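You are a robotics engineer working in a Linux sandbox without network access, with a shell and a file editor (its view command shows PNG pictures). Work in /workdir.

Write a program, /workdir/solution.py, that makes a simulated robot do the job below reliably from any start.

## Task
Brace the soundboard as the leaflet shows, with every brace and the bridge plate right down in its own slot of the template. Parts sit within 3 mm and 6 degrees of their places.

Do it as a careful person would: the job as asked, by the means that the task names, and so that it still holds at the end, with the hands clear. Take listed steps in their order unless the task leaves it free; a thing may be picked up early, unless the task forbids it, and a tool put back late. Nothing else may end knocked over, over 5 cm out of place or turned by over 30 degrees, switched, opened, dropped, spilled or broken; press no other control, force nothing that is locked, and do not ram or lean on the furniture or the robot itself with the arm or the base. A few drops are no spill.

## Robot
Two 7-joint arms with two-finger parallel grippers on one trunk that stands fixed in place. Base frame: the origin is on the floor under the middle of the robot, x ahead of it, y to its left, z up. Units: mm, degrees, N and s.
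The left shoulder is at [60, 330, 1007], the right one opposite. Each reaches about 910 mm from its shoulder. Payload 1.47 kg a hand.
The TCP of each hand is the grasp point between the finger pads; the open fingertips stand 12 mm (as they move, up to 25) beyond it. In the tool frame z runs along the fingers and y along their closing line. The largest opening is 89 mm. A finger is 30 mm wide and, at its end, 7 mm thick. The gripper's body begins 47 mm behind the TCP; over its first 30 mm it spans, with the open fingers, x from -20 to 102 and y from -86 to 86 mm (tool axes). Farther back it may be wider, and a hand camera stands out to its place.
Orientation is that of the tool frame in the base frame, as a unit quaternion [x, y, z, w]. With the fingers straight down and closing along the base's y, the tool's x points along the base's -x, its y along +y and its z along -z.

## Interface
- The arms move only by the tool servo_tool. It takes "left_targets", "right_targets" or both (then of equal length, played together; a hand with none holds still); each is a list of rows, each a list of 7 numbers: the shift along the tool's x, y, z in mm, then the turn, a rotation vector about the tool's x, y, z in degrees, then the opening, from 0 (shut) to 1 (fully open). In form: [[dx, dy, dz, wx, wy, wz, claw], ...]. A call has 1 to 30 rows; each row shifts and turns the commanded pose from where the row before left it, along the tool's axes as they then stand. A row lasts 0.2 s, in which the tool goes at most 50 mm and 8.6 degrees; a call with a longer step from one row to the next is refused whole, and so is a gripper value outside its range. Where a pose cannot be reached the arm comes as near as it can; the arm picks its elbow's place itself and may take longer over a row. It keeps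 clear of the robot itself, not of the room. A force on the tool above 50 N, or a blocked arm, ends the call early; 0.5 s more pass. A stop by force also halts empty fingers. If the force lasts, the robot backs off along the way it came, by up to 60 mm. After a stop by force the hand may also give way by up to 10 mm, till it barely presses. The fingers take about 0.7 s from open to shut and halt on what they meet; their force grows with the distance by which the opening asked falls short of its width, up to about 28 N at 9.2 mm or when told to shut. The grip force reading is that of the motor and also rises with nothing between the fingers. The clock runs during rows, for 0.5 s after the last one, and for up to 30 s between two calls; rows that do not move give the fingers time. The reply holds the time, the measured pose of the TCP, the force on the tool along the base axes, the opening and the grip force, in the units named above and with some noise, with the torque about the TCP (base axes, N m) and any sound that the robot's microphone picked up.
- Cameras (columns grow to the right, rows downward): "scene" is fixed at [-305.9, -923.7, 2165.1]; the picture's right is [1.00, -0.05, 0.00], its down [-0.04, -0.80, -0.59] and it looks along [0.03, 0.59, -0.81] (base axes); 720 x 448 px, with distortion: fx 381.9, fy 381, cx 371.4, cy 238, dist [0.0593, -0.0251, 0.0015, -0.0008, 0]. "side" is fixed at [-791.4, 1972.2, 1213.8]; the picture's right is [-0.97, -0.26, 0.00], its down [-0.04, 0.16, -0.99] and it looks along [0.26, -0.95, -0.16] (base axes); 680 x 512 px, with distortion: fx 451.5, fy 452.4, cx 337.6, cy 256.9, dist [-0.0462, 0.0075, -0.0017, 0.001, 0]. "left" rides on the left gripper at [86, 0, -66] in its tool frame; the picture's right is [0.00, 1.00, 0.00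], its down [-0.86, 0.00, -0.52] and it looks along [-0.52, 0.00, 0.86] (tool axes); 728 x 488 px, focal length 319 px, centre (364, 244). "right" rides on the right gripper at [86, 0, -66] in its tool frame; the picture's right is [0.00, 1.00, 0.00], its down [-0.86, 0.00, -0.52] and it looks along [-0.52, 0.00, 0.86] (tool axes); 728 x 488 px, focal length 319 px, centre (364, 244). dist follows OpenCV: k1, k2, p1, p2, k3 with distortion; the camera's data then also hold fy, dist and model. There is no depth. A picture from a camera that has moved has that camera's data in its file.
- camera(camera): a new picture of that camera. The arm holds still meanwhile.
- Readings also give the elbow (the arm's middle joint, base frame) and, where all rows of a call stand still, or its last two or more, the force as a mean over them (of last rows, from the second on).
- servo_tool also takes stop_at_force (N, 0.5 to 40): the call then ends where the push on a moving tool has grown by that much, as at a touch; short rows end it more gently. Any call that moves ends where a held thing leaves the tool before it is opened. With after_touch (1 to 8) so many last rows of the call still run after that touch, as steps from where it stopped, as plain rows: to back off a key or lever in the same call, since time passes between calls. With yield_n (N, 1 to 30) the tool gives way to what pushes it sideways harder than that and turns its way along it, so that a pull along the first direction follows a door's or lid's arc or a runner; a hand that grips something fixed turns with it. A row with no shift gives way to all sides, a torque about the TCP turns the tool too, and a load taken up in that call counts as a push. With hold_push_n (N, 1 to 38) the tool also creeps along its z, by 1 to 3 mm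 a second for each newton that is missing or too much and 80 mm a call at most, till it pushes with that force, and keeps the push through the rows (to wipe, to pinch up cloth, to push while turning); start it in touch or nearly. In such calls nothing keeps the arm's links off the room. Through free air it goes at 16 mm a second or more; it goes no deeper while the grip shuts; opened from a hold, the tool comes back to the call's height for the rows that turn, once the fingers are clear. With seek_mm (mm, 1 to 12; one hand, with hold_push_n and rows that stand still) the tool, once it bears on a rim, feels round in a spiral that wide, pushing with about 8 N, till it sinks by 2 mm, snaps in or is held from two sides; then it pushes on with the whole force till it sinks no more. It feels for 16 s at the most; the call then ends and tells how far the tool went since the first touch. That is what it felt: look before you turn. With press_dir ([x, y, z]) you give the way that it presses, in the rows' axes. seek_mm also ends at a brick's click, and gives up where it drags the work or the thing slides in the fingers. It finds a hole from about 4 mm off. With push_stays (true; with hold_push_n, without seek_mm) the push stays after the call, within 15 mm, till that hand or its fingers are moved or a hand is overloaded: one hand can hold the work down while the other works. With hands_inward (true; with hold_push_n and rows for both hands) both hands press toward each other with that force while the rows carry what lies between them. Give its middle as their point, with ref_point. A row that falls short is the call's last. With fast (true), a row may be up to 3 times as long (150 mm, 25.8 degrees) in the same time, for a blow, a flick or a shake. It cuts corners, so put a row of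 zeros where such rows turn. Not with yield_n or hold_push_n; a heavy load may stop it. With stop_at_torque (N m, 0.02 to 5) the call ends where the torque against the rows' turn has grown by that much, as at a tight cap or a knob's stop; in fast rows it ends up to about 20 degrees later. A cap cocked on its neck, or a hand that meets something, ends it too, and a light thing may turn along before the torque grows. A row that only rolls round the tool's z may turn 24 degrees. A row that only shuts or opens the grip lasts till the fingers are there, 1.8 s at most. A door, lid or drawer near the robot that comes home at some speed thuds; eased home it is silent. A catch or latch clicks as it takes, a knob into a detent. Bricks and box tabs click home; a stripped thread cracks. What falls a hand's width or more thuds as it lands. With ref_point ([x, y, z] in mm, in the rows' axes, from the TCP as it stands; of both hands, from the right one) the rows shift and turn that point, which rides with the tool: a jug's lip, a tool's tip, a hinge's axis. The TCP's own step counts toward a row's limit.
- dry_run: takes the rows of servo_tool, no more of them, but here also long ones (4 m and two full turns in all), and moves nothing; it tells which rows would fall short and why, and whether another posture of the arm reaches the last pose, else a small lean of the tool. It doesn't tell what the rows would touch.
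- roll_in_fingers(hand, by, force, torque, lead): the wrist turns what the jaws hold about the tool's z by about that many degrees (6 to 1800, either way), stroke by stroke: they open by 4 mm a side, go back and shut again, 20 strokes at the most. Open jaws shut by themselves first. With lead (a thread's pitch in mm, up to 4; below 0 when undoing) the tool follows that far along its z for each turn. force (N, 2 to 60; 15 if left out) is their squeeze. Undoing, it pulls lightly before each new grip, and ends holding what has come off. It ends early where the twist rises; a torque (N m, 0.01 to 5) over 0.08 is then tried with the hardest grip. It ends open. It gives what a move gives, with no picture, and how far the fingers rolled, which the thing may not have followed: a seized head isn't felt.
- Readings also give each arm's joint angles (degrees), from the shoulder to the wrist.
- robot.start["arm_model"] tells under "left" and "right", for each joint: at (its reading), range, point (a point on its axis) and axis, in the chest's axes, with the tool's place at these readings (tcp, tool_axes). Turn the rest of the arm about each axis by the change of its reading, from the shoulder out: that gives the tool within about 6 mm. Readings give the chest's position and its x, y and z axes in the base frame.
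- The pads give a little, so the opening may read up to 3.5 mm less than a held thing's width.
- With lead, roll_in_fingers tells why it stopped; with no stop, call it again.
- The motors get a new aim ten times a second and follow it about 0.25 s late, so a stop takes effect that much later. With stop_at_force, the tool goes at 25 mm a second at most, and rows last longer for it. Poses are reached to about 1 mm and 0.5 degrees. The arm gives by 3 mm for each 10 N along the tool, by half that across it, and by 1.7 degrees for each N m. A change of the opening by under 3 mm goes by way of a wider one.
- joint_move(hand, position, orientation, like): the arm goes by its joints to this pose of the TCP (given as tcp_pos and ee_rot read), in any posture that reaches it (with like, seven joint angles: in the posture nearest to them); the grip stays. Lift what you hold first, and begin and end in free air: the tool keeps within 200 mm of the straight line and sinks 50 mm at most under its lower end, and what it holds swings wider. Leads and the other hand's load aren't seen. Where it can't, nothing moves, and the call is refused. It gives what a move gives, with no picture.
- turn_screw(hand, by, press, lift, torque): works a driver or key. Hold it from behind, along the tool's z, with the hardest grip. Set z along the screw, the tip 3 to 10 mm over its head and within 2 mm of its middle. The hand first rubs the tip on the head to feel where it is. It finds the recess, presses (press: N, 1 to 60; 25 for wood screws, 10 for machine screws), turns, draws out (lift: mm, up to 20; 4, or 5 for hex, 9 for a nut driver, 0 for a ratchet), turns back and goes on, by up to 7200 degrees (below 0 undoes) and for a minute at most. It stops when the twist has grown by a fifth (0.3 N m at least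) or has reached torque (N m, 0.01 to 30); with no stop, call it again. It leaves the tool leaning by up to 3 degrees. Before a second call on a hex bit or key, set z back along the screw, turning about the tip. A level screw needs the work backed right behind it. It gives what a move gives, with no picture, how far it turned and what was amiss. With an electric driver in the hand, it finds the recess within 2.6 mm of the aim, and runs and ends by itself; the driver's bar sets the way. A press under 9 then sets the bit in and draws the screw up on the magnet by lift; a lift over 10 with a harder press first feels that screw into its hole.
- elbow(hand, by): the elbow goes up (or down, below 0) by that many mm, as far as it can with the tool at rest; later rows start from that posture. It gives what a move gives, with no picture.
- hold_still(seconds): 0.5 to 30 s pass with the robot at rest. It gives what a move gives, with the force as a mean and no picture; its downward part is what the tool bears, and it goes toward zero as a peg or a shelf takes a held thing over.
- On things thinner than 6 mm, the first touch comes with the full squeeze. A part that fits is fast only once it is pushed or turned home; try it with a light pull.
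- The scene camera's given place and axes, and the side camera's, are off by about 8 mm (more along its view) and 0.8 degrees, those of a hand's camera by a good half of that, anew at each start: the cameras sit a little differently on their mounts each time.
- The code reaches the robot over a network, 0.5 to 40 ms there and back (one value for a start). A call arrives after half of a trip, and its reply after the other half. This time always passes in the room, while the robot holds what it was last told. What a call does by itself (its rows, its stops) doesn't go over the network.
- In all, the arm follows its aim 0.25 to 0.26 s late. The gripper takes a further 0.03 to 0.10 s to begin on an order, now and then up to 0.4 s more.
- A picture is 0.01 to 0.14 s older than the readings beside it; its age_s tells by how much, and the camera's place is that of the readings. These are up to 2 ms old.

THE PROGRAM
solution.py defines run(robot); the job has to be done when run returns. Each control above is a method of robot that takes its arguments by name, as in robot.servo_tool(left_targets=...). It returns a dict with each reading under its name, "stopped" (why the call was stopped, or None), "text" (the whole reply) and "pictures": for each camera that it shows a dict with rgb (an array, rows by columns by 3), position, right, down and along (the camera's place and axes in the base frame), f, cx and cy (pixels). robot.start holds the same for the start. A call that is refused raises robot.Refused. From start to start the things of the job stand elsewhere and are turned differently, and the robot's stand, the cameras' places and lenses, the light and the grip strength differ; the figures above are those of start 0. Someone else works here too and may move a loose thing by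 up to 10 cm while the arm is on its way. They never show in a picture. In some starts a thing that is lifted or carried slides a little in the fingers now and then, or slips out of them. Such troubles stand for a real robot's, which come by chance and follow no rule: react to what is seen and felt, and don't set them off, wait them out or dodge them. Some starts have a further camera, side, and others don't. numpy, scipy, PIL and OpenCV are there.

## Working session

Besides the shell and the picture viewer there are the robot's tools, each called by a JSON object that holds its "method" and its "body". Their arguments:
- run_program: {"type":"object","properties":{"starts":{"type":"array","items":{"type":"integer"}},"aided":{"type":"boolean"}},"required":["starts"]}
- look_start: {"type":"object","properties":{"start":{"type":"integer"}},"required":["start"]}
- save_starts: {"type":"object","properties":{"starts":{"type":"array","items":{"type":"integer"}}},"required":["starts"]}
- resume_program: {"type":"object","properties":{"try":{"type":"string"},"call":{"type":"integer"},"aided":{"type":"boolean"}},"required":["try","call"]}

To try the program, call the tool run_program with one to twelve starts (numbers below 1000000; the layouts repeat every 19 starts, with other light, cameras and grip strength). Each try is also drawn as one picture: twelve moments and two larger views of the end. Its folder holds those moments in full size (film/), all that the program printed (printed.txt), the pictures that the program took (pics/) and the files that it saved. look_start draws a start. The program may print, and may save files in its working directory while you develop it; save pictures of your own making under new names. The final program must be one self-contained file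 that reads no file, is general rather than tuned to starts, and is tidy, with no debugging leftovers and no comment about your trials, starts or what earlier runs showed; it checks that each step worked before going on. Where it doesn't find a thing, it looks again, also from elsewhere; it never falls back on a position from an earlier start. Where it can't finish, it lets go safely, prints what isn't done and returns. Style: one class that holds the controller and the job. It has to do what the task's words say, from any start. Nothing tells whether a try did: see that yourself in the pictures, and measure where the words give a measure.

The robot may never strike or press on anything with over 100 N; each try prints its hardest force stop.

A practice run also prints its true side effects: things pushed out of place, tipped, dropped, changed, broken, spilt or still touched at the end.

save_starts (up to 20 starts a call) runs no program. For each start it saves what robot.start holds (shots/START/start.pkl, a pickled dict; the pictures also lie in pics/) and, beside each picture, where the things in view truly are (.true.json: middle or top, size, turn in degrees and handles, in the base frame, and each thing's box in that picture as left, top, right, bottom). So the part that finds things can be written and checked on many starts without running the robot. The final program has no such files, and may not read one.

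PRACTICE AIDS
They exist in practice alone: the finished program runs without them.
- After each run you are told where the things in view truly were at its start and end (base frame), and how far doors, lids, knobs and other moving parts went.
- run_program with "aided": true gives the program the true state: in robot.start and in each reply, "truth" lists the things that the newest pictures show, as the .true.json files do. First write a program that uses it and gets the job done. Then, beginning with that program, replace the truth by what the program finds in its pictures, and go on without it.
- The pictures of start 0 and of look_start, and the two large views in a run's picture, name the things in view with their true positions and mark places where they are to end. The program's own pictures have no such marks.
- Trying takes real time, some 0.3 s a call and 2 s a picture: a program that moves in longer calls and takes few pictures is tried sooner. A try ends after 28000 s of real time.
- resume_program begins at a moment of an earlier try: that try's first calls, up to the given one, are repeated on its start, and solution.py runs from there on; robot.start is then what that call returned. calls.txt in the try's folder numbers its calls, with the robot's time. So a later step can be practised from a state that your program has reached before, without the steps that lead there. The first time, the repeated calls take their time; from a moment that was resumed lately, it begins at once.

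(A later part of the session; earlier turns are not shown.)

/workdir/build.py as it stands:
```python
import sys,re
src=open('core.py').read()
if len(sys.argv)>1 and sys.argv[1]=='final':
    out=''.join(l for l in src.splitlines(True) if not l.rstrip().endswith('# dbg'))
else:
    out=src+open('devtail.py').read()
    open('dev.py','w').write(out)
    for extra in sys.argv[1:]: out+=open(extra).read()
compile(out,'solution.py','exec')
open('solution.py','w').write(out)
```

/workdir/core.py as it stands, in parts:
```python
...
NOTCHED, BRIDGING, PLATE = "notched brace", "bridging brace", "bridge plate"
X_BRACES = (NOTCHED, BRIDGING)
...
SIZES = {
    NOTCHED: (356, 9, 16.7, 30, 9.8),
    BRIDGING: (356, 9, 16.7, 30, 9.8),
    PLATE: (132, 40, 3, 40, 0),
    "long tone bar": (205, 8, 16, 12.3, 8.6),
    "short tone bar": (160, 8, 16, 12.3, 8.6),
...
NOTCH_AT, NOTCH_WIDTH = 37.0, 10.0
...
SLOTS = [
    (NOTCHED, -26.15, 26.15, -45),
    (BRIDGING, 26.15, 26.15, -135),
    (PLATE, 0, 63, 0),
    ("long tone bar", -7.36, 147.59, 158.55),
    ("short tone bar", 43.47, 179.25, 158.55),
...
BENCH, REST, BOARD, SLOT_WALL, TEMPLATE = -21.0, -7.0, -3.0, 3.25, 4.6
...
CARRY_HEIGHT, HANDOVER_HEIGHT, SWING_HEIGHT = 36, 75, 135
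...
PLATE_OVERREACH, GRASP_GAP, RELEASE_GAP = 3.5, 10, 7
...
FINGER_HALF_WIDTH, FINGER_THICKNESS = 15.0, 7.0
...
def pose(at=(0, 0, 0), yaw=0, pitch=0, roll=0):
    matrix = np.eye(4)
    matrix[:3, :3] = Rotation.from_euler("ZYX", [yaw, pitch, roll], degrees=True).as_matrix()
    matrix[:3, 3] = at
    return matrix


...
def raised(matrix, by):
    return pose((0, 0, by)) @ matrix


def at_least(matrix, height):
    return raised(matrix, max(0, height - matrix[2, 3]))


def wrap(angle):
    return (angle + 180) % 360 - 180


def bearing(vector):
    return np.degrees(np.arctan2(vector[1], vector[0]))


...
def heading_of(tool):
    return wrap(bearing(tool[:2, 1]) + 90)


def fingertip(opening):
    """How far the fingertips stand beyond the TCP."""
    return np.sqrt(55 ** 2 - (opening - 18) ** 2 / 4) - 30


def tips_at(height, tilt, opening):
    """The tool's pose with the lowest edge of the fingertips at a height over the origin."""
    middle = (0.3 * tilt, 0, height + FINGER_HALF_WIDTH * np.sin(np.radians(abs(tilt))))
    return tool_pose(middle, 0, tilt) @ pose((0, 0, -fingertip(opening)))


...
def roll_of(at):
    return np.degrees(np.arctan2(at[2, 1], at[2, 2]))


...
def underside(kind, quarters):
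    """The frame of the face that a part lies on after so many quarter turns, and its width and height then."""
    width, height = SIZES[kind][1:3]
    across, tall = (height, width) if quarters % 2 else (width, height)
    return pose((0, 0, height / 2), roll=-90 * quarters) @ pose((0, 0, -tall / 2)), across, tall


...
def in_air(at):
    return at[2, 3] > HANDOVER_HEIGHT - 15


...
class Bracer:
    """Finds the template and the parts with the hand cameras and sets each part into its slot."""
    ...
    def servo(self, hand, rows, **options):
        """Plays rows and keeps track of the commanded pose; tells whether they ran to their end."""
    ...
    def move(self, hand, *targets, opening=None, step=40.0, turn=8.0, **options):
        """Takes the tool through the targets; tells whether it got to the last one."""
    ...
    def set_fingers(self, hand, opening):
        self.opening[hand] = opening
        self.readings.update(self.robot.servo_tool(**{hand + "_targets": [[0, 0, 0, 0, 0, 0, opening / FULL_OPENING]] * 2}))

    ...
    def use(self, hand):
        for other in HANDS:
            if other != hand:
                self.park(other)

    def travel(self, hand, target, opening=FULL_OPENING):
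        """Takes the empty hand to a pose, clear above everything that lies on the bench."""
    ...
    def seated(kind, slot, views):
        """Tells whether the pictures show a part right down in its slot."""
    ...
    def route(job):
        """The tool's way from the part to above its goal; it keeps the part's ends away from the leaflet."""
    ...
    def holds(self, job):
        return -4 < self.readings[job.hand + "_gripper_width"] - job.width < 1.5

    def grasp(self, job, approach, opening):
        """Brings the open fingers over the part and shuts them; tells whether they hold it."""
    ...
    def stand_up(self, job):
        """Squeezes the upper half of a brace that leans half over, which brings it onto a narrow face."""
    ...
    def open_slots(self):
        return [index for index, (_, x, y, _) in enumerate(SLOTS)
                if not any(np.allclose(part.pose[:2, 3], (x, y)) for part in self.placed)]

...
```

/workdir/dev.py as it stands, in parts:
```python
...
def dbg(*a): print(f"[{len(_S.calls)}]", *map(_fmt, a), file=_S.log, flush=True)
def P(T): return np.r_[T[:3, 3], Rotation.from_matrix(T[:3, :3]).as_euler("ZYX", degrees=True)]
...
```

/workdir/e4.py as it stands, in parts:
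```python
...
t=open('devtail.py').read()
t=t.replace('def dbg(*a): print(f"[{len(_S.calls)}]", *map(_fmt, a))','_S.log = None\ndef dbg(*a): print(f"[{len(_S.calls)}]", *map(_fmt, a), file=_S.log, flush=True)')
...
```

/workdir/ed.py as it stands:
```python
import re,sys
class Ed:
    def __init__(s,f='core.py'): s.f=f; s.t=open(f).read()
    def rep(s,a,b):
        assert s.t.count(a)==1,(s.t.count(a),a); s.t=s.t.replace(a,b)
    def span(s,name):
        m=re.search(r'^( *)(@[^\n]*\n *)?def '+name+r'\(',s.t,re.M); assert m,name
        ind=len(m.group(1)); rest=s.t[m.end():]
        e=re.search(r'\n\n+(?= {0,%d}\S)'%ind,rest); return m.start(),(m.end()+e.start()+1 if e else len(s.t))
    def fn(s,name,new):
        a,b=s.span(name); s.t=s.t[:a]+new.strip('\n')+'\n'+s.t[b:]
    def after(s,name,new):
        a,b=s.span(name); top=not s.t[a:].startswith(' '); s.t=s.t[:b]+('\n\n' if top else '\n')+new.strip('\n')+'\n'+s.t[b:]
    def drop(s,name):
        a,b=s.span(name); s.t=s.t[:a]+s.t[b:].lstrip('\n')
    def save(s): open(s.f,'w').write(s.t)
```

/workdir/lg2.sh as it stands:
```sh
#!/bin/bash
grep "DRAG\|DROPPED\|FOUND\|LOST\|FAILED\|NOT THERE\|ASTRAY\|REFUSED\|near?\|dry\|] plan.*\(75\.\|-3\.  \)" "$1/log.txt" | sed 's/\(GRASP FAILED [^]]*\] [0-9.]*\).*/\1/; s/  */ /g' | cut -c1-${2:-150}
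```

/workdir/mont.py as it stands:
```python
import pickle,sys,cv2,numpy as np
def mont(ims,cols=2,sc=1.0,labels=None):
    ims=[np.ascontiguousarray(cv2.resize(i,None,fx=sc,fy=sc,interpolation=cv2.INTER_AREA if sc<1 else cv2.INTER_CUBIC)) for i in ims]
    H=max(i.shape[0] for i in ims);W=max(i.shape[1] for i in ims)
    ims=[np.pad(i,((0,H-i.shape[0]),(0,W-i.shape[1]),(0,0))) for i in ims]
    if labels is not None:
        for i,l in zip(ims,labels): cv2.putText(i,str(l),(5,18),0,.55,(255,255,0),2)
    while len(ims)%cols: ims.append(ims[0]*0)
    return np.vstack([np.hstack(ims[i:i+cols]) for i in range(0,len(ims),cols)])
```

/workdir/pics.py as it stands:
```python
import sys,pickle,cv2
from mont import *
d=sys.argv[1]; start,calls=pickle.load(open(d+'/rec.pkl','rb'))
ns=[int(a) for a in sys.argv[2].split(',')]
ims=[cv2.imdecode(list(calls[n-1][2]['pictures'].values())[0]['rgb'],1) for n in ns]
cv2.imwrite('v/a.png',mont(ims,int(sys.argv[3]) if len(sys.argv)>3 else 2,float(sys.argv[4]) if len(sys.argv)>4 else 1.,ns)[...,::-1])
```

```bash
cd /workdir && python3 build.py && (python3 plan_test.py 0 2 0 0 > /tmp/p0a.txt & python3 plan_test.py 1 2 0 0 > /tmp/p0b.txt; wait) && python3 - <<'E'
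from ed import Ed
e=Ed()
e.fn('quarter_turns','''
def quarter_turns(kind, at):
    """By how many quarter turns about its length a brace is off upright."""
    return 0 if kind == PLATE else round(roll_of(at) / 90) % 4
''')
e.rep('''    return at if kind == PLATE else at @ middle @ pose(roll=90 * quarter_turns(at) - roll_of(at)) @ inv(middle)''',
'''    return at if kind == PLATE else at @ middle @ pose(roll=90 * quarter_turns(kind, at) - roll_of(at)) @ inv(middle)''')
e.t=e.t.replace('quarter_turns(part.pose)','quarter_turns(part.kind, part.pose)').replace('quarter_turns(job.goal)','quarter_turns(job.part.kind, job.goal)')
e.fn('grips','''
    @staticmethod
    def grips(part, quarters, offsets):
        """The ways to hold a part: the tool's pose in its frame, the width and depth of the hold, and a cost.

        On a brace that stands upright, the fingertips stay just clear of the template once it is seated.
        On a plate that lies aslant, the tool may follow only a share of the slant, turned about the low edge.
        """
        kind, flat = part.kind, part.kind == PLATE
        frame, across, tall = underside(kind, quarters)
        slant = roll_of(part.pose) if flat and abs(roll_of(part.pose)) > 8 else 0
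        edge = pose((0, -np.sign(slant) * across / 2, 0))
        for heading, offset, tilt, roll in itertools.product((0, 180), offsets, TILTS, {0, slant / 2, slant}):
            if kind == BRIDGING and quarters == 0 and abs(offset - NOTCH_AT) < 30:
                continue
            lowest = -PLATE_OVERREACH - 0.1 * abs(tilt) if flat else 1 if quarters % 2 else TEMPLATE + 1.5
            tool = frame @ edge @ pose(roll=-roll) @ inv(edge) @ pose((offset, 0, 0), heading) @ tips_at(lowest, tilt, across)
            cost = abs(tilt) * (0.4 if tall > 14 else 1) + abs(offset) * {PLATE: 1, BRIDGING: 0.3}.get(kind, 0.12)
            yield tool, across, tall - lowest, cost + abs(slant - roll) + abs(roll) / 3
''')
e.rep('self.grips(part.kind, quarters, offsets)','self.grips(part, quarters, offsets)')
e.rep('''limit = 0 if part.kind == PLATE else min(100, SIZES[part.kind][0] / 2 - 14)''','''limit = 22 if part.kind == PLATE else min(100, SIZES[part.kind][0] / 2 - 14)''')
e.rep('''MAX_TRIES = 12
''','''TILTS = (0, 6, 12, 18, 24, 30, 35, -6, -12, -18)
MAX_TRIES = 12
''')
e.rep('''for y, z in ((0, 0), (FINGER_THICKNESS, 0), (FINGER_THICKNESS, 8), (14, 17))])''','''for y, z in FINGER_PROFILE])''')
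e.rep('''FINGER_HALF_WIDTH, FINGER_THICKNESS = 15.0, 7.0
''','''FINGER_HALF_WIDTH = 15.0
# Points on a finger's outline: how far out from the pad's face, and how far up from the tip.
FINGER_PROFILE = [(0, 0), (7, 0), (7, 5), (12.5, 8.5), (14, 17)]
''')
e.rep('''        touch = raised(job.grip, job.depth) @ pose((0, 0, fingertip(job.width) - fingertip(0)))
''','''        touch = pose(yaw=heading_of(job.grip)) @ tips_at(SIZES[PLATE][2], np.degrees(np.arcsin(job.grip[2, 0])), 0)
''')
e.rep('''            if job.part.kind != PLATE and 0.26 < abs(job.part.seen[2, 2]) < 0.7:
                self.stand_up(job)
''','')
e.rep('''        return self.grasp(job, raised(part.pose @ job.grip, 24), job.width + GRASP_GAP)
''','''        held = self.grasp(job, raised(part.pose @ job.grip, 24), job.width + GRASP_GAP)
        if not held and part.kind != PLATE and 0.26 < abs(part.seen[2, 2]) < 0.7:
            self.stand_up(job)
        return held
''')
e.rep('''        self.use(hand)
        self.travel(hand, raised(target, 45), job.width + 2 * GRASP_GAP)
''','''        self.move(hand, raised(target, 20), opening=job.width + 2 * GRASP_GAP, step=8)
''')
e.save()
E
python3 build.py && (python3 plan_test.py 0 2 0 0 > /tmp/p1a.txt & python3 plan_test.py 1 2 0 0 > /tmp/p1b.txt; wait); cat /tmp/p0?.txt | sort -n > /tmp/p0; cat /tmp/p1?.txt | sort -n > /tmp/p1; paste -d'\n' /tmp/p0 /tmp/p1
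```

```text
0 [670.  70.] l0 r32 r26 l0 l1 l10 r0 l7 l26 r0 r16 r1 11s
0 [670.  70.] l0 r32 r26 l0 l1 l10 r0 l7 l26 r0 r16 r1 11s
1 [620.  20.] l0 r23 r6 l0 l1 l13 r0 l7 r0>l5 r0 r1 r1 23s
1 [620.  20.] l0 r23 r6 l0 l1 l13 r0 l7 r0>l5 r0 r1 r1 21s
2 [670. -30.] l0 r17 r8 l0 l0 r15 r0 l17 r0>l11 r0 r8 r6 19s
2 [670. -30.] l0 r17 r8 l0 l0 r15 r0 l17 r0>l11 r0 r8 r6 15s
3 [620.  20.] l0 r23 r6 l3 l1 l5 r0 l7 l28 r0 r1 r1 12s
3 [620.  20.] l0 r23 r6 l3 l1 l5 r0 l7 l28 r0 r1 r1 11s
4 [620. -30.] l19 r13 r0 l0 l0 r9 r0 l14 r22 r0 r1 r1 10s
4 [620. -30.] l19 r13 r0 l0 l0 r9 r0 l14 r22 r0 r1 r1 13s
5 [670. -80.] l17 r13 r3 l0 l3 r13 r0 r23 r28 r0 r6 r7 11s
5 [670. -80.] l17 r13 r3 l0 l3 r13 r0 r23 r28 r0 r6 r7 14s
6 [670. -30.] l0 r17 r12 l0 l1 r15 r0 l17 r1>l11 r0 r8 r6 16s
6 [670. -30.] l0 r17 r12 l0 l1 r15 r0 l17 r1>l11 r0 r8 r6 16s
7 [620.  70.] l0 l29 r14 l0 l0 r25 r0 l2 l14 r0 r2 r8 9s
7 [620.  70.] l0 l29 r14 l0 l0 r25 r0 l2 l14 r0 r2 r8 17s
8 [ 570. -130.] l0 r10 r0 l0 l0 r0 r0 r2 r2 r0 r1 r1 12s
8 [ 570. -130.] l0 r25 r0 l0 l0 r0 r0 r2 r2 r0 r1 r1 20s
9 [670.  20.] l1 r0>r21 r17 l0 l1 r27 r0 l12 r0>l10 r0 r11 r1 21s
9 [670.  20.] l1 r12>r21 r17 l0 l1 r27 r0 l12 r0>l10 r0 r11 r1 20s
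10 [670. -80.] l3 r13 r2 l0 l2 r12 r0 l38 r28 r0 r4 r6 11s
10 [670. -80.] l3 r13 r2 l25 l2 r12 r0 l38 r28 r0 r4 r6 15s
11 [670. -30.] l0 r19 r8 l1 l0 r25 r0 l17 r0>l11 r0 r8 r8 19s
11 [670. -30.] l0 r19 r8 l1 l0 r25 r0 l17 r2>l11 r0 r8 r8 17s
12 [ 670. -130.] l5 r9 r12 l0 l4 r7 r0 r12 r16 r0 r1 r14 13s
12 [ 670. -130.] l5 r33!30 r12 l0 l4 r7 r0 r12 r16 r0 r1 r14 17s
13 [420. -80.] l0 r27 r0 l3 l0 r10 r22 l0 r0 r0 r1 r10 12s
13 [420. -80.] l0 r27 r0 l3 l0 r10 r22 l0 r0 r0 r1 r10 12s
14 [670. -80.] l3 r13 r2 l0 l2 r10 r1 l31 r28 r0 r3 r1 14s
14 [670. -80.] l3 r13 r2 l0 l2 r10 r1 l31 r28 r0 r3 r1 11s
15 [670. -80.] l24 r13 r2 l0 l3 r11 r0 r19 r28 r0 r4 r5 12s
15 [670. -80.] l25 r13 r2 l0 l3 r11 r0 r19 r28 r0 r4 r5 13s
16 [620.  20.] l0 r23 r6 l0 l1 r18 r0 l7 r1>l5 r0 r1 r1 21s
16 [620.  20.] l0 r23 r6 l0 l1 r18 r0 l7 r1>l5 r0 r1 r1 22s
17 [ 620. -130.] l2 r9 r0 l0 l0 r2 r0 l34 r9 r0 r1 r1 15s
17 [ 620. -130.] l2 r9 r0 l0 l0 r2 r0 l34 r9 r0 r1 r1 12s
18 [620. -80.] l0 r11 r0 l0 l0 r4 r0 r16 r12 r0 r1 r3 10s
18 [620. -80.] l0 r11 r0 l0 l0 r4 r0 r16 r12 r0 r1 r3 8s
```

```bash
cd /workdir && cat > drops.py <<'E'


# ---------------- development only: drops the same part again and again along its way ----------------
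_carry, _fill = Bracer.carry, Bracer.fill
MAX_TRIES = 200
def _dropping_carry(self, job):
    if not hasattr(self, "rng"):
        self.rng = np.random.default_rng(SEED + int(abs(self.robot.start["left_tcp_pos"][0] * 10 + self.robot.start["right_tcp_pos"][1] * 1000)))
        self.left, self.origins = {}, {}
    index = self.open_slots()[0]; kind, x, y, yaw = SLOTS[index]
    self.left.setdefault(index, DROPS.get(index, 0))
    origin = self.origins.setdefault(index, job.part.pose)
    if kind == job.part.kind and self.left[index] > 0 and quarter_turns(kind, job.part.pose) == 0 and not in_air(job.part.pose):
        hand, way = job.hand, self.route(job)
        self.move(hand, way[0], step=12)
        if not self.holds(job): return False
        self.left[index] -= 1
        dbg("DROPPED-RECOVERED after", self.since); self.since = 0
        a, b = P(origin), np.array([x, y, 0, yaw])
        now = bearing(job.part.pose[:2, 0]); turn = wrap(yaw - a[3]) if kind in (*X_BRACES, PLATE) else wrap(2 * (yaw - a[3])) / 2
        flip = 180 * (kind not in (*X_BRACES, PLATE) and abs(wrap(now - a[3] - turn / 2)) > 90)
        def at(s): return pose((*(a[:2] + s * (b[:2] - a[:2])), CARRY_HEIGHT), a[3] + s * turn + flip) @ job.grip
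        s = self.rng.uniform(SHARE, 1.0); ds = 44 / norm(b[:2] - a[:2])
        if self.move(hand, at_least(way[0], at(0)[2, 3]), at(s - 1.3 * ds), step=22, turn=6):
            rows = self.rows(hand, [at(s + 0.7 * ds)], 23, 6, True)
            for row in rows[-3:]: row[6] = (job.width + 25) / 89
            self.opening[hand] = job.width + 25
            self.servo(hand, rows)
        else:
            self.set_fingers(hand, job.width + 25)
        self.move(hand, raised(self.tool(hand), 15))
        self.set_fingers(hand, 0)
        dbg("DROPPED", job.part.kind, s, P(self.tool(hand) @ inv(job.grip)))
        return self.holds(job)
    return _carry(self, job)
def _counting_fill(self, kind, slot):
    self.since = getattr(self, "since", 0) + 1
    if self.since > 11: raise RuntimeError("no recovery")
    if self.open_slots()[0] > LAST: raise RuntimeError("test over")
    n = len(self.placed)
    _fill(self, kind, slot)
    if len(self.placed) > n: dbg("DROPPED-PLACED after", self.since); self.since = 0
Bracer.carry, Bracer.fill = _dropping_carry, _counting_fill
E
cat > d_plate.py <<'E'
DROPS, LAST, SEED, SHARE = {2: 7}, 2, 0, 0.35
E
python3 build.py drops.py d_plate.py
```

```text
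(no output)
```

{"method": "run_program", "body": {"starts": [1000,1003,1008,1013,1014,1018], "aided": true}}

```text
start 1000: the program ran to its end; ended at 662 s after 393 calls; force stops 0; side effects: none; picture: runs/022_start1000/film.png
truly, at the start (base frame, mm): notched brace middle [743.0, 167.0, 748.0], turned 1.0 degrees; bridging brace middle [657.0, -402.0, 748.0], turned 0.0 degrees; wide brace middle [590.0, 217.0, 748.0], turned -1.0 degrees; long tone bar middle [720.0, 274.0, 748.0], turned 3.0 degrees; short tone bar middle [590.0, 364.0, 748.0], turned 152.0 degrees; finger brace middle [516.0, -453.0, 748.0], turned -9.0 degrees; stub brace middle [617.0, -478.0, 748.0], turned 5.0 degrees; stub brace middle [831.0, -475.0, 748.0], turned 25.0 degrees; finger brace middle [595.0, -561.0, 748.0], turned 13.0 degrees; stub brace middle [694.0, -472.0, 748.0], turned 17.0 degrees; stub brace middle [764.0, -476.0, 748.0], turned -20.0 degrees; bridge plate middle [745.0, -588.0, 755.0], turned -102.0 degrees
truly, at the end (base frame, mm): notched brace middle [644.0, -104.0, 769.0], turned -45.0 degrees; bridging brace middle [696.0, -104.0, 769.0], turned -135.0 degrees; wide brace middle [590.0, 217.0, 748.0], turned -1.0 degrees; long tone bar middle [720.0, 274.0, 748.0], turned 3.0 degrees; short tone bar middle [590.0, 364.0, 748.0], turned 152.0 degrees; finger brace middle [516.0, -453.0, 748.0], turned -9.0 degrees; stub brace middle [617.0, -478.0, 748.0], turned 5.0 degrees; stub brace middle [831.0, -475.0, 748.0], turned 25.0 degrees; finger brace middle [595.0, -561.0, 748.0], turned 13.0 degrees; stub brace middle [694.0, -472.0, 748.0], turned 17.0 degrees; stub brace middle [764.0, -476.0, 748.0], turned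 -20.0 degrees; bridge plate middle [670.0, -67.0, 762.0], turned -90.0 degrees; plate rest middle [745.0, -587.0, 747.0], turned -102.0 degrees
Stopped: test over
Not set: long tone bar, short tone bar, finger brace, finger brace, wide brace, stub brace, stub brace, stub brace, stub brace
cpu 123.56961888500001 calls 393

start 1003: the program ran to its end; ended at 936 s after 413 calls; force stops 0; side effects: none; picture: runs/022_start1003/film.png
truly, at the start (base frame, mm): notched brace middle [696.0, 215.0, 748.0], turned 177.0 degrees; bridging brace middle [643.0, -366.0, 748.0], turned -5.0 degrees; wide brace middle [573.0, 265.0, 748.0], turned -1.0 degrees; long tone bar middle [710.0, 365.0, 748.0], turned 158.0 degrees; short tone bar middle [574.0, 394.0, 748.0], turned 89.0 degrees; finger brace middle [515.0, -415.0, 748.0], turned 0.0 degrees; stub brace middle [617.0, -415.0, 748.0], turned 2.0 degrees; stub brace middle [772.0, -437.0, 748.0], turned 6.0 degrees; finger brace middle [520.0, -508.0, 748.0], turned 52.0 degrees; stub brace middle [634.0, -456.0, 748.0], turned 25.0 degrees; stub brace middle [765.0, -489.0, 748.0], turned -14.0 degrees; bridge plate middle [659.0, -572.0, 755.0], turned -63.0 degrees
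truly, at the end (base frame, mm): notched brace middle [644.0, -53.0, 769.0], turned -45.0 degrees; bridging brace middle [696.0, -53.0, 769.0], turned -135.0 degrees; wide brace middle [573.0, 265.0, 748.0], turned -1.0 degrees; long tone bar middle [710.0, 365.0, 748.0], turned 158.0 degrees; short tone bar middle [574.0, 394.0, 748.0], turned 89.0 degrees; finger brace middle [515.0, -415.0, 748.0], turned 0.0 degrees; stub brace middle [617.0, -415.0, 748.0], turned 2.0 degrees; stub brace middle [772.0, -437.0, 748.0], turned 6.0 degrees; finger brace middle [520.0, -508.0, 748.0], turned 52.0 degrees; stub brace middle [634.0, -456.0, 748.0], turned 25.0 degrees; stub brace middle [765.0, -489.0, 748.0], turned -14.0 degrees; bridge plate middle [666.0, -146.0, 773.0], turned -85.0 degrees; plate rest middle [659.0, -572.0, 747.0], turned -63.0 degrees
Stopped: no recovery
Not set: bridge plate, long tone bar, short tone bar, finger brace, finger brace, wide brace, stub brace, stub brace, stub brace, stub brace
cpu 348.836100007 calls 413

start 1008: the program ran to its end; ended at 901 s after 503 calls; force stops 0; side effects: none; picture: runs/022_start1008/film.png
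truly, at the start (base frame, mm): notched brace middle [589.0, 314.0, 748.0], turned -1.0 degrees; bridging brace middle [619.0, -262.0, 748.0], turned -1.0 degrees; wide brace middle [541.0, 371.0, 748.0], turned 2.0 degrees; long tone bar middle [637.0, 446.0, 748.0], turned -3.0 degrees; short tone bar middle [643.0, 555.0, 748.0], turned -145.0 degrees; finger brace middle [442.0, -327.0, 748.0], turned -10.0 degrees; stub brace middle [576.0, -301.0, 748.0], turned 5.0 degrees; stub brace middle [723.0, -296.0, 748.0], turned -6.0 degrees; finger brace middle [452.0, -360.0, 748.0], turned -4.0 degrees; stub brace middle [559.0, -353.0, 748.0], turned -12.0 degrees; stub brace middle [683.0, -394.0, 748.0], turned 5.0 degrees; bridge plate middle [525.0, -427.0, 755.0], turned -69.0 degrees; plate rest middle [525.0, -427.0, 747.0], turned -69.0 degrees
truly, at the end (base frame, mm): notched brace middle [594.0, 46.0, 769.0], turned -45.0 degrees; bridging brace middle [646.0, 46.0, 769.0], turned -135.0 degrees; wide brace middle [541.0, 371.0, 748.0], turned 2.0 degrees; long tone bar middle [637.0, 446.0, 748.0], turned -3.0 degrees; short tone bar middle [643.0, 555.0, 748.0], turned -145.0 degrees; finger brace middle [442.0, -327.0, 748.0], turned -10.0 degrees; stub brace middle [572.0, 107.0, 770.0], turned 118.0 degrees; stub brace middle [723.0, -296.0, 748.0], turned -6.0 degrees; finger brace middle [452.0, -360.0, 748.0], turned -4.0 degrees; stub brace middle [559.0, -353.0, 748.0], turned -12.0 degrees; stub brace middle [683.0, -394.0, 748.0], turned 5.0 degrees; bridge plate middle [620.0, 83.0, 762.0], turned -90.0 degrees; plate rest middle [525.0, -427.0, 747.0], turned -69.0 degrees; clamp bar middle [770.0, -790.0, 748.0], turned -90.0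 degrees
Stopped: test over
Not set: long tone bar, short tone bar, finger brace, finger brace, wide brace, stub brace, stub brace, stub brace, stub brace
cpu 163.108926624 calls 503

start 1013: the program ran to its end; ended at 544 s after 348 calls; force stops 0; side effects: none; picture: runs/022_start1013/film.png
truly, at the start (base frame, mm): notched brace middle [639.0, 271.0, 748.0], turned 4.0 degrees; bridging brace middle [680.0, -311.0, 748.0], turned -2.0 degrees; wide brace middle [603.0, 329.0, 748.0], turned 1.0 degrees; long tone bar middle [707.0, 399.0, 748.0], turned -175.0 degrees; short tone bar middle [685.0, 488.0, 748.0], turned 39.0 degrees; finger brace middle [524.0, -368.0, 748.0], turned -47.0 degrees; stub brace middle [594.0, -364.0, 748.0], turned 4.0 degrees; stub brace middle [750.0, -352.0, 748.0], turned -10.0 degrees; finger brace middle [503.0, -473.0, 748.0], turned -164.0 degrees; stub brace middle [622.0, -445.0, 748.0], turned 11.0 degrees; stub brace middle [793.0, -396.0, 748.0], turned 11.0 degrees; bridge plate middle [766.0, -510.0, 755.0], turned -76.0 degrees
truly, at the end (base frame, mm): notched brace middle [644.0, -4.0, 769.0], turned -45.0 degrees; bridging brace middle [696.0, -4.0, 769.0], turned -135.0 degrees; wide brace middle [603.0, 329.0, 748.0], turned 1.0 degrees; long tone bar middle [707.0, 399.0, 748.0], turned -175.0 degrees; short tone bar middle [685.0, 488.0, 748.0], turned 39.0 degrees; finger brace middle [524.0, -368.0, 748.0], turned -47.0 degrees; stub brace middle [594.0, -364.0, 748.0], turned 4.0 degrees; stub brace middle [750.0, -352.0, 748.0], turned -10.0 degrees; finger brace middle [503.0, -473.0, 748.0], turned -164.0 degrees; stub brace middle [622.0, -445.0, 748.0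], turned 11.0 degrees; stub brace middle [793.0, -396.0, 748.0], turned 11.0 degrees; bridge plate middle [669.0, 33.0, 762.0], turned -90.0 degrees; plate rest middle [766.0, -510.0, 747.0], turned -76.0 degrees
Stopped: test over
Not set: long tone bar, short tone bar, finger brace, finger brace, wide brace, stub brace, stub brace, stub brace, stub brace
cpu 72.534337313 calls 348

start 1014: the program ran to its end; ended at 824 s after 471 calls; force stops 0; side effects: none; picture: runs/022_start1014/film.png
truly, at the start (base frame, mm): notched brace middle [604.0, 386.0, 748.0], turned -1.0 degrees; bridging brace middle [632.0, -213.0, 748.0], turned 1.0 degrees; wide brace middle [562.0, 440.0, 748.0], turned -2.0 degrees; long tone bar middle [626.0, 494.0, 748.0], turned 12.0 degrees; short tone bar middle [504.0, 591.0, 748.0], turned -16.0 degrees; finger brace middle [543.0, -339.0, 748.0], turned 4.0 degrees; stub brace middle [487.0, -276.0, 748.0], turned 26.0 degrees; stub brace middle [682.0, -290.0, 748.0], turned 11.0 degrees; finger brace middle [468.0, -366.0, 748.0], turned 71.0 degrees; stub brace middle [577.0, -282.0, 748.0], turned -23.0 degrees; stub brace middle [766.0, -343.0, 748.0], turned -73.0 degrees; bridge plate middle [586.0, -415.0, 755.0], turned -96.0 degrees
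truly, at the end (base frame, mm): notched brace middle [594.0, 96.0, 769.0], turned -45.0 degrees; bridging brace middle [646.0, 96.0, 769.0], turned -135.0 degrees; wide brace middle [562.0, 440.0, 748.0], turned -2.0 degrees; long tone bar middle [626.0, 494.0, 748.0], turned 12.0 degrees; short tone bar middle [504.0, 591.0, 748.0], turned -16.0 degrees; finger brace middle [543.0, -339.0, 748.0], turned 4.0 degrees; stub brace middle [487.0, -276.0, 748.0], turned 26.0 degrees; stub brace middle [682.0, -290.0, 748.0], turned 11.0 degrees; finger brace middle [468.0, -366.0, 748.0], turned 71.0 degrees; stub brace middle [577.0, -282.0, 748.0], turned -23.0 degrees; stub brace middle [766.0, -343.0, 748.0], turned -73.0 degrees; bridge plate middle [615.0, -43.0, 778.0], turned -94.0 degrees; plate rest middle [586.0, -415.0, 747.0], turned -96.0 degrees; clamp bar middle [770.0, -740.0, 748.0], turned -90.0 degrees; clamp bar middle [770.0, -795.0, 748.0], turned -90.0 degrees
Stopped: no bridge plate was found
Not set: bridge plate, long tone bar, short tone bar, finger brace, finger brace, wide brace, stub brace, stub brace, stub brace, stub brace
cpu 146.687572241 calls 471

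start 1018: the program ran to its end; ended at 1620 s after 845 calls; force stops 0; side effects: none; picture: runs/022_start1018/film.png
truly, at the start (base frame, mm): notched brace middle [657.0, 292.0, 748.0], turned 0.0 degrees; bridging brace middle [691.0, -331.0, 748.0], turned -2.0 degrees; wide brace middle [600.0, 326.0, 748.0], turned 3.0 degrees; long tone bar middle [550.0, 497.0, 748.0], turned -150.0 degrees; short tone bar middle [606.0, 384.0, 748.0], turned 171.0 degrees; finger brace middle [518.0, -372.0, 748.0], turned 5.0 degrees; stub brace middle [616.0, -376.0, 748.0], turned -6.0 degrees; stub brace middle [755.0, -368.0, 748.0], turned 13.0 degrees; finger brace middle [513.0, -409.0, 748.0], turned -7.0 degrees; stub brace middle [604.0, -405.0, 748.0], turned 4.0 degrees; stub brace middle [811.0, -417.0, 748.0], turned 16.0 degrees; bridge plate middle [636.0, -490.0, 755.0], turned -68.0 degrees
truly, at the end (base frame, mm): notched brace middle [694.0, -6.0, 784.0], turned -135.0 degrees; bridging brace middle [644.0, -4.0, 769.0], turned -45.0 degrees; wide brace middle [600.0, 326.0, 748.0], turned 3.0 degrees; long tone bar middle [550.0, 497.0, 748.0], turned -150.0 degrees; short tone bar middle [606.0, 384.0, 748.0], turned 171.0 degrees; finger brace middle [518.0, -372.0, 748.0], turned 5.0 degrees; stub brace middle [616.0, -376.0, 748.0], turned -6.0 degrees; stub brace middle [755.0, -368.0, 748.0], turned 13.0 degrees; finger brace middle [513.0, -409.0, 748.0], turned -7.0 degrees; stub brace middle [604.0, -405.0, 748.0], turned 4.0 degrees; stub brace middle [811.0, -417.0, 748.0], turned 16.0 degrees; bridge plate middle [664.0, -111.0, 765.0], turned 93.0 degrees; plate rest middle [636.0, -490.0, 747.0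], turned -68.0 degrees
Stopped: no recovery
Not set: bridging brace, bridge plate, long tone bar, short tone bar, finger brace, finger brace, wide brace, stub brace, stub brace, stub brace, stub brace
cpu 337.756728285 calls 845
```

```bash
cd /workdir; for s in 1018; do echo "== $s"; grep "DRAG\|DROPPED\|FOUND\|FAILED\|NOT THERE\|ASTRAY\|REFUSED\|near?\|dry\|notch {" runs/022_start$s/log.txt | sed 's/\(GRASP FAILED [^]]*\] [0-9.]*\).*/\1/; s/  */ /g' | cut -c1-190; done
```

```text
== 1018
[33] notch {('notched brace', 1): 10.73, ('notched brace', -1): 7.27, ('bridging brace', 1): 75.66, ('bridging brace', -1): 7.91}
[64] notch {('notched brace', 1): 110.93, ('notched brace', -1): 3.52, ('bridging brace', 1): 14.24, ('bridging brace', -1): 1.39}
[86] DROPPED-PLACED after 1
[109] DROPPED-PLACED after 1
[117] DROPPED-RECOVERED after 1
[121] DROPPED bridge plate 0.89 [-0.98 34.37 49.38 0.84 0.11 -0.24]
[134] FOUND bridge plate [ -6.43 -28.88 16.47 3.87 0.04 2.28] centre [ -6.42 -28.94 17.97] [125, 128, 131, 134]
[143] DROPPED-RECOVERED after 1
[147] DROPPED bridge plate 0.84 [-4.39 8.62 51.91 2.21 -0.09 -0.32]
[159] FOUND bridge plate [ -8.48 -51.25 15.81 4.11 -0.06 2.99] centre [ -8.48 -51.33 17.31] [150, 153, 156, 159]
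[167] DROPPED-RECOVERED after 1
[171] DROPPED bridge plate 0.85 [-2.7 11.35 50.56 2.1 0.19 -0.19]
[183] FOUND bridge plate [ -6.33 -46.26 15.84 5.18 0.06 2.98] centre [ -6.33 -46.34 17.33] [174, 177, 180, 183]
[203] DROPPED-RECOVERED after 1
[207] DROPPED bridge plate 0.94 [ 0.89 62.69 49.41 0.16 0.09 -0.09]
[220] FOUND bridge plate [-4.05 0.07 17.85 1.55 0.09 -1.61] centre [-4.05 0.11 19.35] [211, 214, 217, 220]
[228] DROPPED-RECOVERED after 1
[229] ASTRAY [ 31.42 -114.57 10.57 -2.39 -0.01 4.61] ['left hand out of reach, approached as far as the arm can: row 8 (row 8: the arm is stretched; short by 12.0 mm and 1.0 degrees)'] [40.9
[232] DROPPED bridge plate 0.50 [ -14.12 -137.71 54.38 7.73 -0.12 -1.16]
[245] FOUND bridge plate [ -16.03 -136.18 4.08 11.61 0.42 0.5 ] centre [ -16.02 -136.19 5.58] [236, 239, 242, 245]
[253] DROPPED-RECOVERED after 1
[257] DROPPED bridge plate 0.83 [-5.63 2.9 49.65 2.33 0. -0.21]
[269] FOUND bridge plate [ -7.38 -53.47 15.66 5.08 -0.07 3.02] centre [ -7.37 -53.55 17.16] [260, 263, 266, 269]
[289] GRASP FAILED [ 0.52 2.69 -0.13 -0.05 0.17 0.05] 49.50
[302] FOUND bridge plate [ -6.47 -81.1 4.3 -176.8 -0.08 -0.09] centre [ -6.47 -81.1 5.8 ] [293, 296, 299, 302]
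[309] GRASP FAILED [ 0.04 -3.6 -19.78 0.91 0.39 0.09] 49.60
[322] FOUND bridge plate [ -6.41 -81.13 4.27 -176.94 -0.36 1.59] centre [ -6.41 -81.09 5.77] [313, 316, 319, 322]
[330] GRASP FAILED [ -0.09 3.25 -20.45 -0.89 -0.38 0.39] 49.20
[343] FOUND bridge plate [ -6.53 -81.18 4.3 -176.76 -0.2 1.02] centre [ -6.53 -81.15 5.8 ] [334, 337, 340, 343]
[362] near? [-1.74 1.74 -2.47 -0. 0.32 1.36] 0.12 45
[376] notch {('notched brace', 1): 10.40, ('notched brace', -1): 201.72}
[376] FOUND notched brace [ 1.13 -13.1 5.92 -148.34 -0.35 1.04] centre [ 1.09 -12.94 14.26] [367, 370, 373, 376]
[382] near? [ -2.5 8.03 -7.22 -0. -10.27 -4.73] 0.21 82
[394] notch {('bridging brace', 1): 24.68, ('bridging brace', -1): 194.96}
[394] FOUND bridging brace [-51.08 -1.17 6.11 -56.55 -0.9 -0.5 ] centre [-51.09 -1.02 14.46] [385, 388, 391, 394]
[415] DROPPED-PLACED after 4
[415] NO DRAG 45.00 49.00
[419] NOT THERE
[431] notch {('bridging brace', 1): 3.64, ('bridging brace', -1): 6.96}
[431] FOUND bridging brace [-52.9 -3.46 10.64 -50.64 -0.39 -88.78] centre [-46.45 1.83 10.82] [422, 425, 428, 431]
[431] DRAG bridging brace left bearable 85.91 touch 0.00 slide 55.00 [-52.9 -3.46 10.82 -50.64 -0.39 -90. ] to [-70.22 6.54 10.82 -50.64 -0.39 -90. ]
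[451] notch {('bridging brace', 1): 4.81, ('bridging brace', -1): 4.01}
[451] FOUND bridging brace [-68.28 4.54 10.78 129.43 0.42 89.18] centre [-61.83 9.84 10.9 ] [442, 445, 448, 451]
[506] near? [10.2 2.09 7.22 -0. 0.58 1.75] 0.55 212
[518] notch {('bridging brace', 1): 8.61, ('bridging brace', -1): 8.73}
[518] FOUND bridging brace [ 22.1 22.95 13.97 -135.32 -4.66 0.5 ] centre [22.53 23.48 22.3 ] [509, 512, 515, 518]
[547] near? [ 0.61 -0.44 14.2 -0. -5.03 -0.06] 0.93 344
[576] near? [-13.01 0.02 12.26 -0. -4.9 -0.15] 0.87 306
[588] notch {('bridging brace', 1): 6.02, ('bridging brace', -1): 11.41}
[588] FOUND bridging brace [ 21.47 21.35 14.09 -135.17 -4.76 0.04] centre [21.96 21.85 22.41] [579, 582, 585, 588]
[629] near? [-12.33 -0.26 13.79 -0. -4.63 0.01] 0.88 309
[641] notch {('bridging brace', 1): 8.85, ('bridging brace', -1): 12.44}
[641] FOUND bridging brace [ 24.01 24.02 14.07 -135.02 -4.58 0.19] centre [24.46 24.51 22.39] [632, 635, 638, 641]
[670] near? [-24.97 0.22 11.58 0. -4.82 -0.05] 0.86 288
[682] notch {('bridging brace', 1): 9.38, ('bridging brace', -1): 6.61}
[682] FOUND bridging brace [23.18 23.29 13.96 44.99 4.84 -0.24] centre [23.65 23.81 22.28] [673, 676, 679, 682]
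[738] near? [-13.77 0.9 7.91 0. 0.23 1.64] 0.56 195
[750] notch {('bridging brace', 1): 6.18, ('bridging brace', -1): 16.59}
[750] FOUND bridging brace [ 23.14 24.03 14.13 -135.28 -4.67 0.05] centre [23.62 24.51 22.45] [741, 744, 747, 750]
[779] near? [-18.22 -0.13 12.7 0. -4.73 0.11] 0.86 296
[791] notch {('bridging brace', 1): 4.74, ('bridging brace', -1): 11.11}
[791] FOUND bridging brace [ 23.32 23.09 13.88 -134.88 -4.71 -0.12] centre [23.82 23.56 22.2 ] [782, 785, 788, 791]
[820] near? [-17.79 -0.3 12.97 0. -4.66 -0.05] 0.85 293
[832] notch {('bridging brace', 1): 4.92, ('bridging brace', -1): 11.17}
[832] FOUND bridging brace [ 23.2 23.71 13.58 -135.05 -4.7 0.12] centre [23.67 24.21 21.9 ] [823, 826, 829, 832]
```

```bash
cd /workdir && for s in 1003 1014; do echo "== $s"; ./lg2.sh runs/022_start$s 100 | grep -v LOST; done; for s in 1000 1008 1013; do echo "== $s"; ./lg2.sh runs/022_start$s 90 | grep "after\|FAILED\|DRAG\|NOT" | tr '\n' ';'; echo; done
```

```text
== 1003
[84] DROPPED-PLACED after 1
[107] DROPPED-PLACED after 1
[115] DROPPED-RECOVERED after 1
[119] DROPPED bridge plate 0.80 [ -1.36 -15.95 52.45 3.91 0.09 0.14]
[131] FOUND bridge plate [ -6.75 -75.93 8.26 1.95 1.52 36.57] centre [ -6.68 -76.82 9.46] [122, 125,
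[131] plan bridge plate right cost 134.14 from [ -6.75 -75.93 8.26 1.95 1.52 36.57] to [ 0. 63. 0. 0
[140] GRASP FAILED [ 2.84 -2.6 -5.83 0.2 0.26 -0.36] 49.80
[153] NOT FOUND bridge plate [ -7.01 -74.52 30.78]
[193] FOUND bridge plate [ -5.08 -69.46 8.81 3.28 0.76 40.91] centre [ -5. -70.44 9.94] [184, 187, 1
[193] DRAG bridge plate right bearable 108.27 touch 0.00 slide 16.64 [ -5.08 -69.46 8.81 3.28 0.76 4
[210] FOUND bridge plate [ -4.91 -68.7 9.52 3.32 0.7 41.93] centre [ -4.84 -69.7 10.63] [201, 204, 2
[222] DRAG bridge plate right bearable 78.95 touch 0.00 slide 16.98 [ -4.91 -68.7 9.52 3.32 0.7 41.9
[239] FOUND bridge plate [ -4.6 -68.08 9.58 3.97 0.28 42.63] centre [ -4.52 -69.09 10.68] [230, 233,
[239] DRAG bridge plate right bearable 79.42 touch 0.00 slide 17.21 [ -4.6 -68.08 9.58 3.97 0.28 42.
[256] FOUND bridge plate [ -4.24 -67.79 9.95 4.21 0.34 43.11] centre [ -4.16 -68.81 11.04] [247, 250
[256] DRAG bridge plate right bearable 79.74 touch 0.00 slide 17.37 [ -4.24 -67.79 9.95 4.21 0.34 43
[273] FOUND bridge plate [ -3.83 -67.57 10.2 4.59 0.12 43.55] centre [ -3.74 -68.6 11.29] [264, 267,
[285] DRAG bridge plate right bearable 80.03 touch 0.00 slide 17.52 [ -3.83 -67.57 10.2 4.59 0.12 43
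[302] FOUND bridge plate [ -3.76 -66.96 10.12 4.59 -0.05 43.86] centre [ -3.68 -67.99 11.2 ] [293, 2
[302] DRAG bridge plate right bearable 80.24 touch 0.00 slide 17.62 [ -3.76 -66.96 10.12 4.59 -0.05 
[319] FOUND bridge plate [ -3.59 -66.83 10.26 4.71 -0.11 44.15] centre [ -3.51 -67.87 11.34] [310, 3
[319] DRAG bridge plate right bearable 80.43 touch 0.00 slide 17.72 [ -3.59 -66.83 10.26 4.71 -0.11 
[336] FOUND bridge plate [ -3.8 -66.5 9.65 4.69 0.17 44.23] centre [ -3.71 -67.54 10.72] [327, 330, 
[348] DRAG bridge plate right bearable 80.48 touch 0.00 slide 17.74 [ -3.8 -66.5 9.65 4.69 0.17 44.2
[365] FOUND bridge plate [ -4.25 -66.13 10.36 4.78 -0.04 44.81] centre [ -4.17 -67.18 11.42] [356, 3
[365] DRAG bridge plate right bearable 80.87 touch 0.00 slide 17.94 [ -4.25 -66.13 10.36 4.78 -0.04 
[382] FOUND bridge plate [ -3.79 -65.78 10.81 4.76 -0.03 45.08] centre [ -3.7 -66.84 11.87] [373, 37
[382] DRAG bridge plate right bearable 81.06 touch 0.00 slide 18.03 [ -3.79 -65.78 10.81 4.76 -0.03 
[399] FOUND bridge plate [ -4.36 -64.77 10.38 5.32 0.16 45.89] centre [ -4.25 -65.84 11.42] [390, 39
== 1014
[84] DROPPED-PLACED after 1
[113] near? [-8.67 1.23 6.98 -0. -1.05 -0.16] 1.00 381
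[135] DROPPED-PLACED after 2
[144] DROPPED-RECOVERED after 1
[148] DROPPED bridge plate 0.49 [ -15.6 -189.02 51.44 -2.67 0.27 0.23]
[160] FOUND bridge plate [ -19.12 -282.48 -20.59 -0.07 0.97 -1.49] centre [ -19.1 -282.45 -19.09] [1
[160] DRAG bridge plate right bearable 147.00 touch 0.00 slide 3.00 [ -19.12 -282.48 -20.59 -0.07 0.
[178] FOUND bridge plate [ -34.91 -293.77 -21.1 -0.3 0.16 0.53] centre [ -34.9 -293.79 -19.6 ] [168,
[186] DROPPED-RECOVERED after 2
[190] DROPPED bridge plate 0.72 [ -5.51 -56.68 48.89 -1.77 0.04 0.03]
[203] FOUND bridge plate [ -12.05 -121.32 4.37 -6.35 -0.55 -0.66] centre [ -12.06 -121.3 5.87] [194,
[224] DROPPED-RECOVERED after 1
[228] DROPPED bridge plate 0.74 [ -6.65 -49.42 50.15 -1.34 -0.14 0.05]
[240] FOUND bridge plate [ -4.14 -102.06 1.13 -3.56 1.08 17.47] centre [ -4.15 -102.51 2.57] [231, 2
[248] GRASP FAILED [ 2.14 10.99 -19.43 -1.45 0.96 0.48] 50.10
[262] NOT FOUND bridge plate [ -3.31 -102.06 24.94]
[303] NOT FOUND bridge plate (-80, 0)
[315] NOT FOUND bridge plate (80, 0)
[328] NOT FOUND bridge plate (-80, -330)
[340] NOT FOUND bridge plate (80, -330)
[353] NOT FOUND bridge plate (-80, 350)
[365] NOT FOUND bridge plate (80, 350)
[379] NOT FOUND bridge plate (-80, -170)
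[392] NOT FOUND bridge plate (80, -170)
[405] NOT FOUND bridge plate (-80, 170)
[418] NOT FOUND bridge plate (80, 170)
[432] NOT FOUND bridge plate (-80, -470)
[444] NOT FOUND bridge plate (80, -470)
[458] NOT FOUND bridge plate (-80, 490)
[470] NOT FOUND bridge plate (80, 490)
== 1000
[84] DROPPED-PLACED after 1;[106] DROPPED-PLACED after 1;[114] DROPPED-RECOVERED after 1;[138] DROPPED-RECOVERED after 1;[154] DRAG bridge plate right bearable 147.00 touch 0.00 slide 9.96 [ 48.73 -281.6 -19.47 ;[191] DROPPED-RECOVERED after 2;[215] DROPPED-RECOVERED after 1;[239] DROPPED-RECOVERED after 1;[275] GRASP FAILED [ 3.27 -5.8 -19.43 -1.07 0.52 -0.31] 49.50;[288] DRAG bridge plate right bearable 3.00 touch 15.00 slide 3.00 [ 29.88 -149.17 4.83 -0;[313] DROPPED-RECOVERED after 3;[349] DROPPED-RECOVERED after 1;[392] DROPPED-PLACED after 1;
== 1008
[85] DROPPED-PLACED after 1;[108] DROPPED-PLACED after 1;[116] DROPPED-RECOVERED after 1;[141] DROPPED-RECOVERED after 1;[167] DROPPED-RECOVERED after 1;[206] DROPPED-RECOVERED after 1;[222] DRAG bridge plate right bearable 147.00 touch 0.00 slide 6.75 [ -63.81 -277.25 -20.5;[283] DROPPED-RECOVERED after 3;[307] DROPPED-RECOVERED after 1;[330] GRASP FAILED [ 2.08 0.02 -10.79 -0.2 0.18 -0.04] 49.80;[366] GRASP FAILED [ 0.84 0.76 -9.08 -0.73 0.18 0.02] 50.20;[379] DRAG bridge plate right bearable 27.00 touch 20.00 slide 3.00 [ -53.14 -305.45 -21.1;[405] GRASP FAILED [ 2.31 2.77 -8.79 0.15 0.9 0.11] 50.20;[441] DROPPED-RECOVERED after 5;[459] DRAG bridge plate right bearable 31.33 touch 0.00 slide 14.00 [ -69.89 -289.76 -21.2;[502] DROPPED-PLACED after 2;
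== 1013
[85] DROPPED-PLACED after 1;[107] DROPPED-PLACED after 1;[115] DROPPED-RECOVERED after 1;[139] DROPPED-RECOVERED after 1;[195] DROPPED-RECOVERED after 2;[219] DROPPED-RECOVERED after 1;[243] DROPPED-RECOVERED after 1;[279] DROPPED-RECOVERED after 1;[303] DROPPED-RECOVERED after 1;[347] DROPPED-PLACED after 1;
```

```bash
cd /workdir && awk -F'[][]' '$2>=269 && $2<=290' runs/022_start1018/log.txt | grep -v "guess\|match" | sed 's/  */ /g' | cut -c1-230; python3 pics.py runs/022_start1018 263,281,293,296 2 0.8
```

```text
[269] quality 2.54
[269] truth bridge plate [ -7.09 -53.12 17.71] -85.00 0 [778.0, 781.0]
[269] FOUND bridge plate [ -7.38 -53.47 15.66 5.08 -0.07 3.02] centre [ -7.37 -53.55 17.16] [260, 263, 266, 269]
[270] move right [ -81.64 19.87 197.34 90.09 -0.11 -179.93] err [-0.55 0.42 1.04 0.07 0.11 -0.09] F [0.9, 0.1, 0.8] w 89.00 q7 -61.60 t 455.50 
[273] move right [ 31.83 -2.77 208.55 90.87 -6.7 166.83] err [ 0.55 -0.73 1.97 0.24 -0.09 -0.09] F [0.9, 0.0, -0.2] w 89.00 q7 -68.60 t 457.90 
[276] move right [ 34.91 -15.48 208.84 -89.26 6.88 -166.52] err [ 0.57 -0.38 1.08 0.09 -0.05 0.07] F [0.4, -0.1, 0.0] w 89.00 q7 99.10 t 464.40 
[279] move right [ -78.96 8.46 198.93 -89.91 -0.13 -179.83] err [ 0.46 -0.98 -0.74 0.17 0.13 -0.09] F [0.0, -0.2, -0.5] w 89.00 q7 107.30 t 466.90 
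[281] seated? notched brace [272, 275, 278, 281] [ 0.15 -0.33 -0.88 -0. -0.09 -0.04] ends [-1.17 -0.59] 0.92 829
[281] seated? bridging brace [272, 275, 278, 281] [ 0.6 0.07 -0.4 -0. 0.17 -0.21] ends [ 0.13 -0.93] 0.92 826
[281] ===== bridge plate
[281] plan bridge plate right cost 25.37 from [ -7.38 -53.47 15.66 5.08 -0.07 3.02] to [ 0. 63. 0. 0. 0. 0.] grip [ -0.7 0. 21.23 0. -6. 180. ]
[282] move right [ -8.41 -54.06 96.21 4.71 -5.88 -176.88] err [-0.43 -0.58 0.64 0.08 -0.18 0.06] F [-0.3, -0.1, 0.5] w 89.00 q7 6.60 t 472.60 
[285] fresh 285 [-0.7 0.21 -0. -0. 0. -0.28] 0.98 101
[286] move right [ -8.2 -54.54 59.11 4.71 -5.77 -176.88] err [-0.05 0.06 1.76 0.09 -0.29 -0.05] F [0.4, -0.8, -0.4] w 49.70 q7 5.70 t 475.60 
[287] move right [ -8.2 -54.93 39.01 4.7 -5.89 -176.65] err [ 0.33 0.24 -2.14 0.32 -0.17 -0.04] F [0.0, -1.0, 2.8] w 49.70 q7 5.10 t 477.70 
[288] gripped 2.80 23.60 [0.5, -0.3, 0.4] rel [-0.68 0.19 -0.03 0.08 0.05 -0.06]
[289] GRASP FAILED [ 0.52 2.69 -0.13 -0.05 0.17 0.05] 49.50 r_width: 49.5
[290] move right [ -8.5 -55.34 60.01 4.7 -6.11 -176.89] err [-0.32 0.79 0.78 0.08 0.05 -0.06] F [1.2, -0.4, 0.5] w 49.50 q7 4.90 t 481.60 
```

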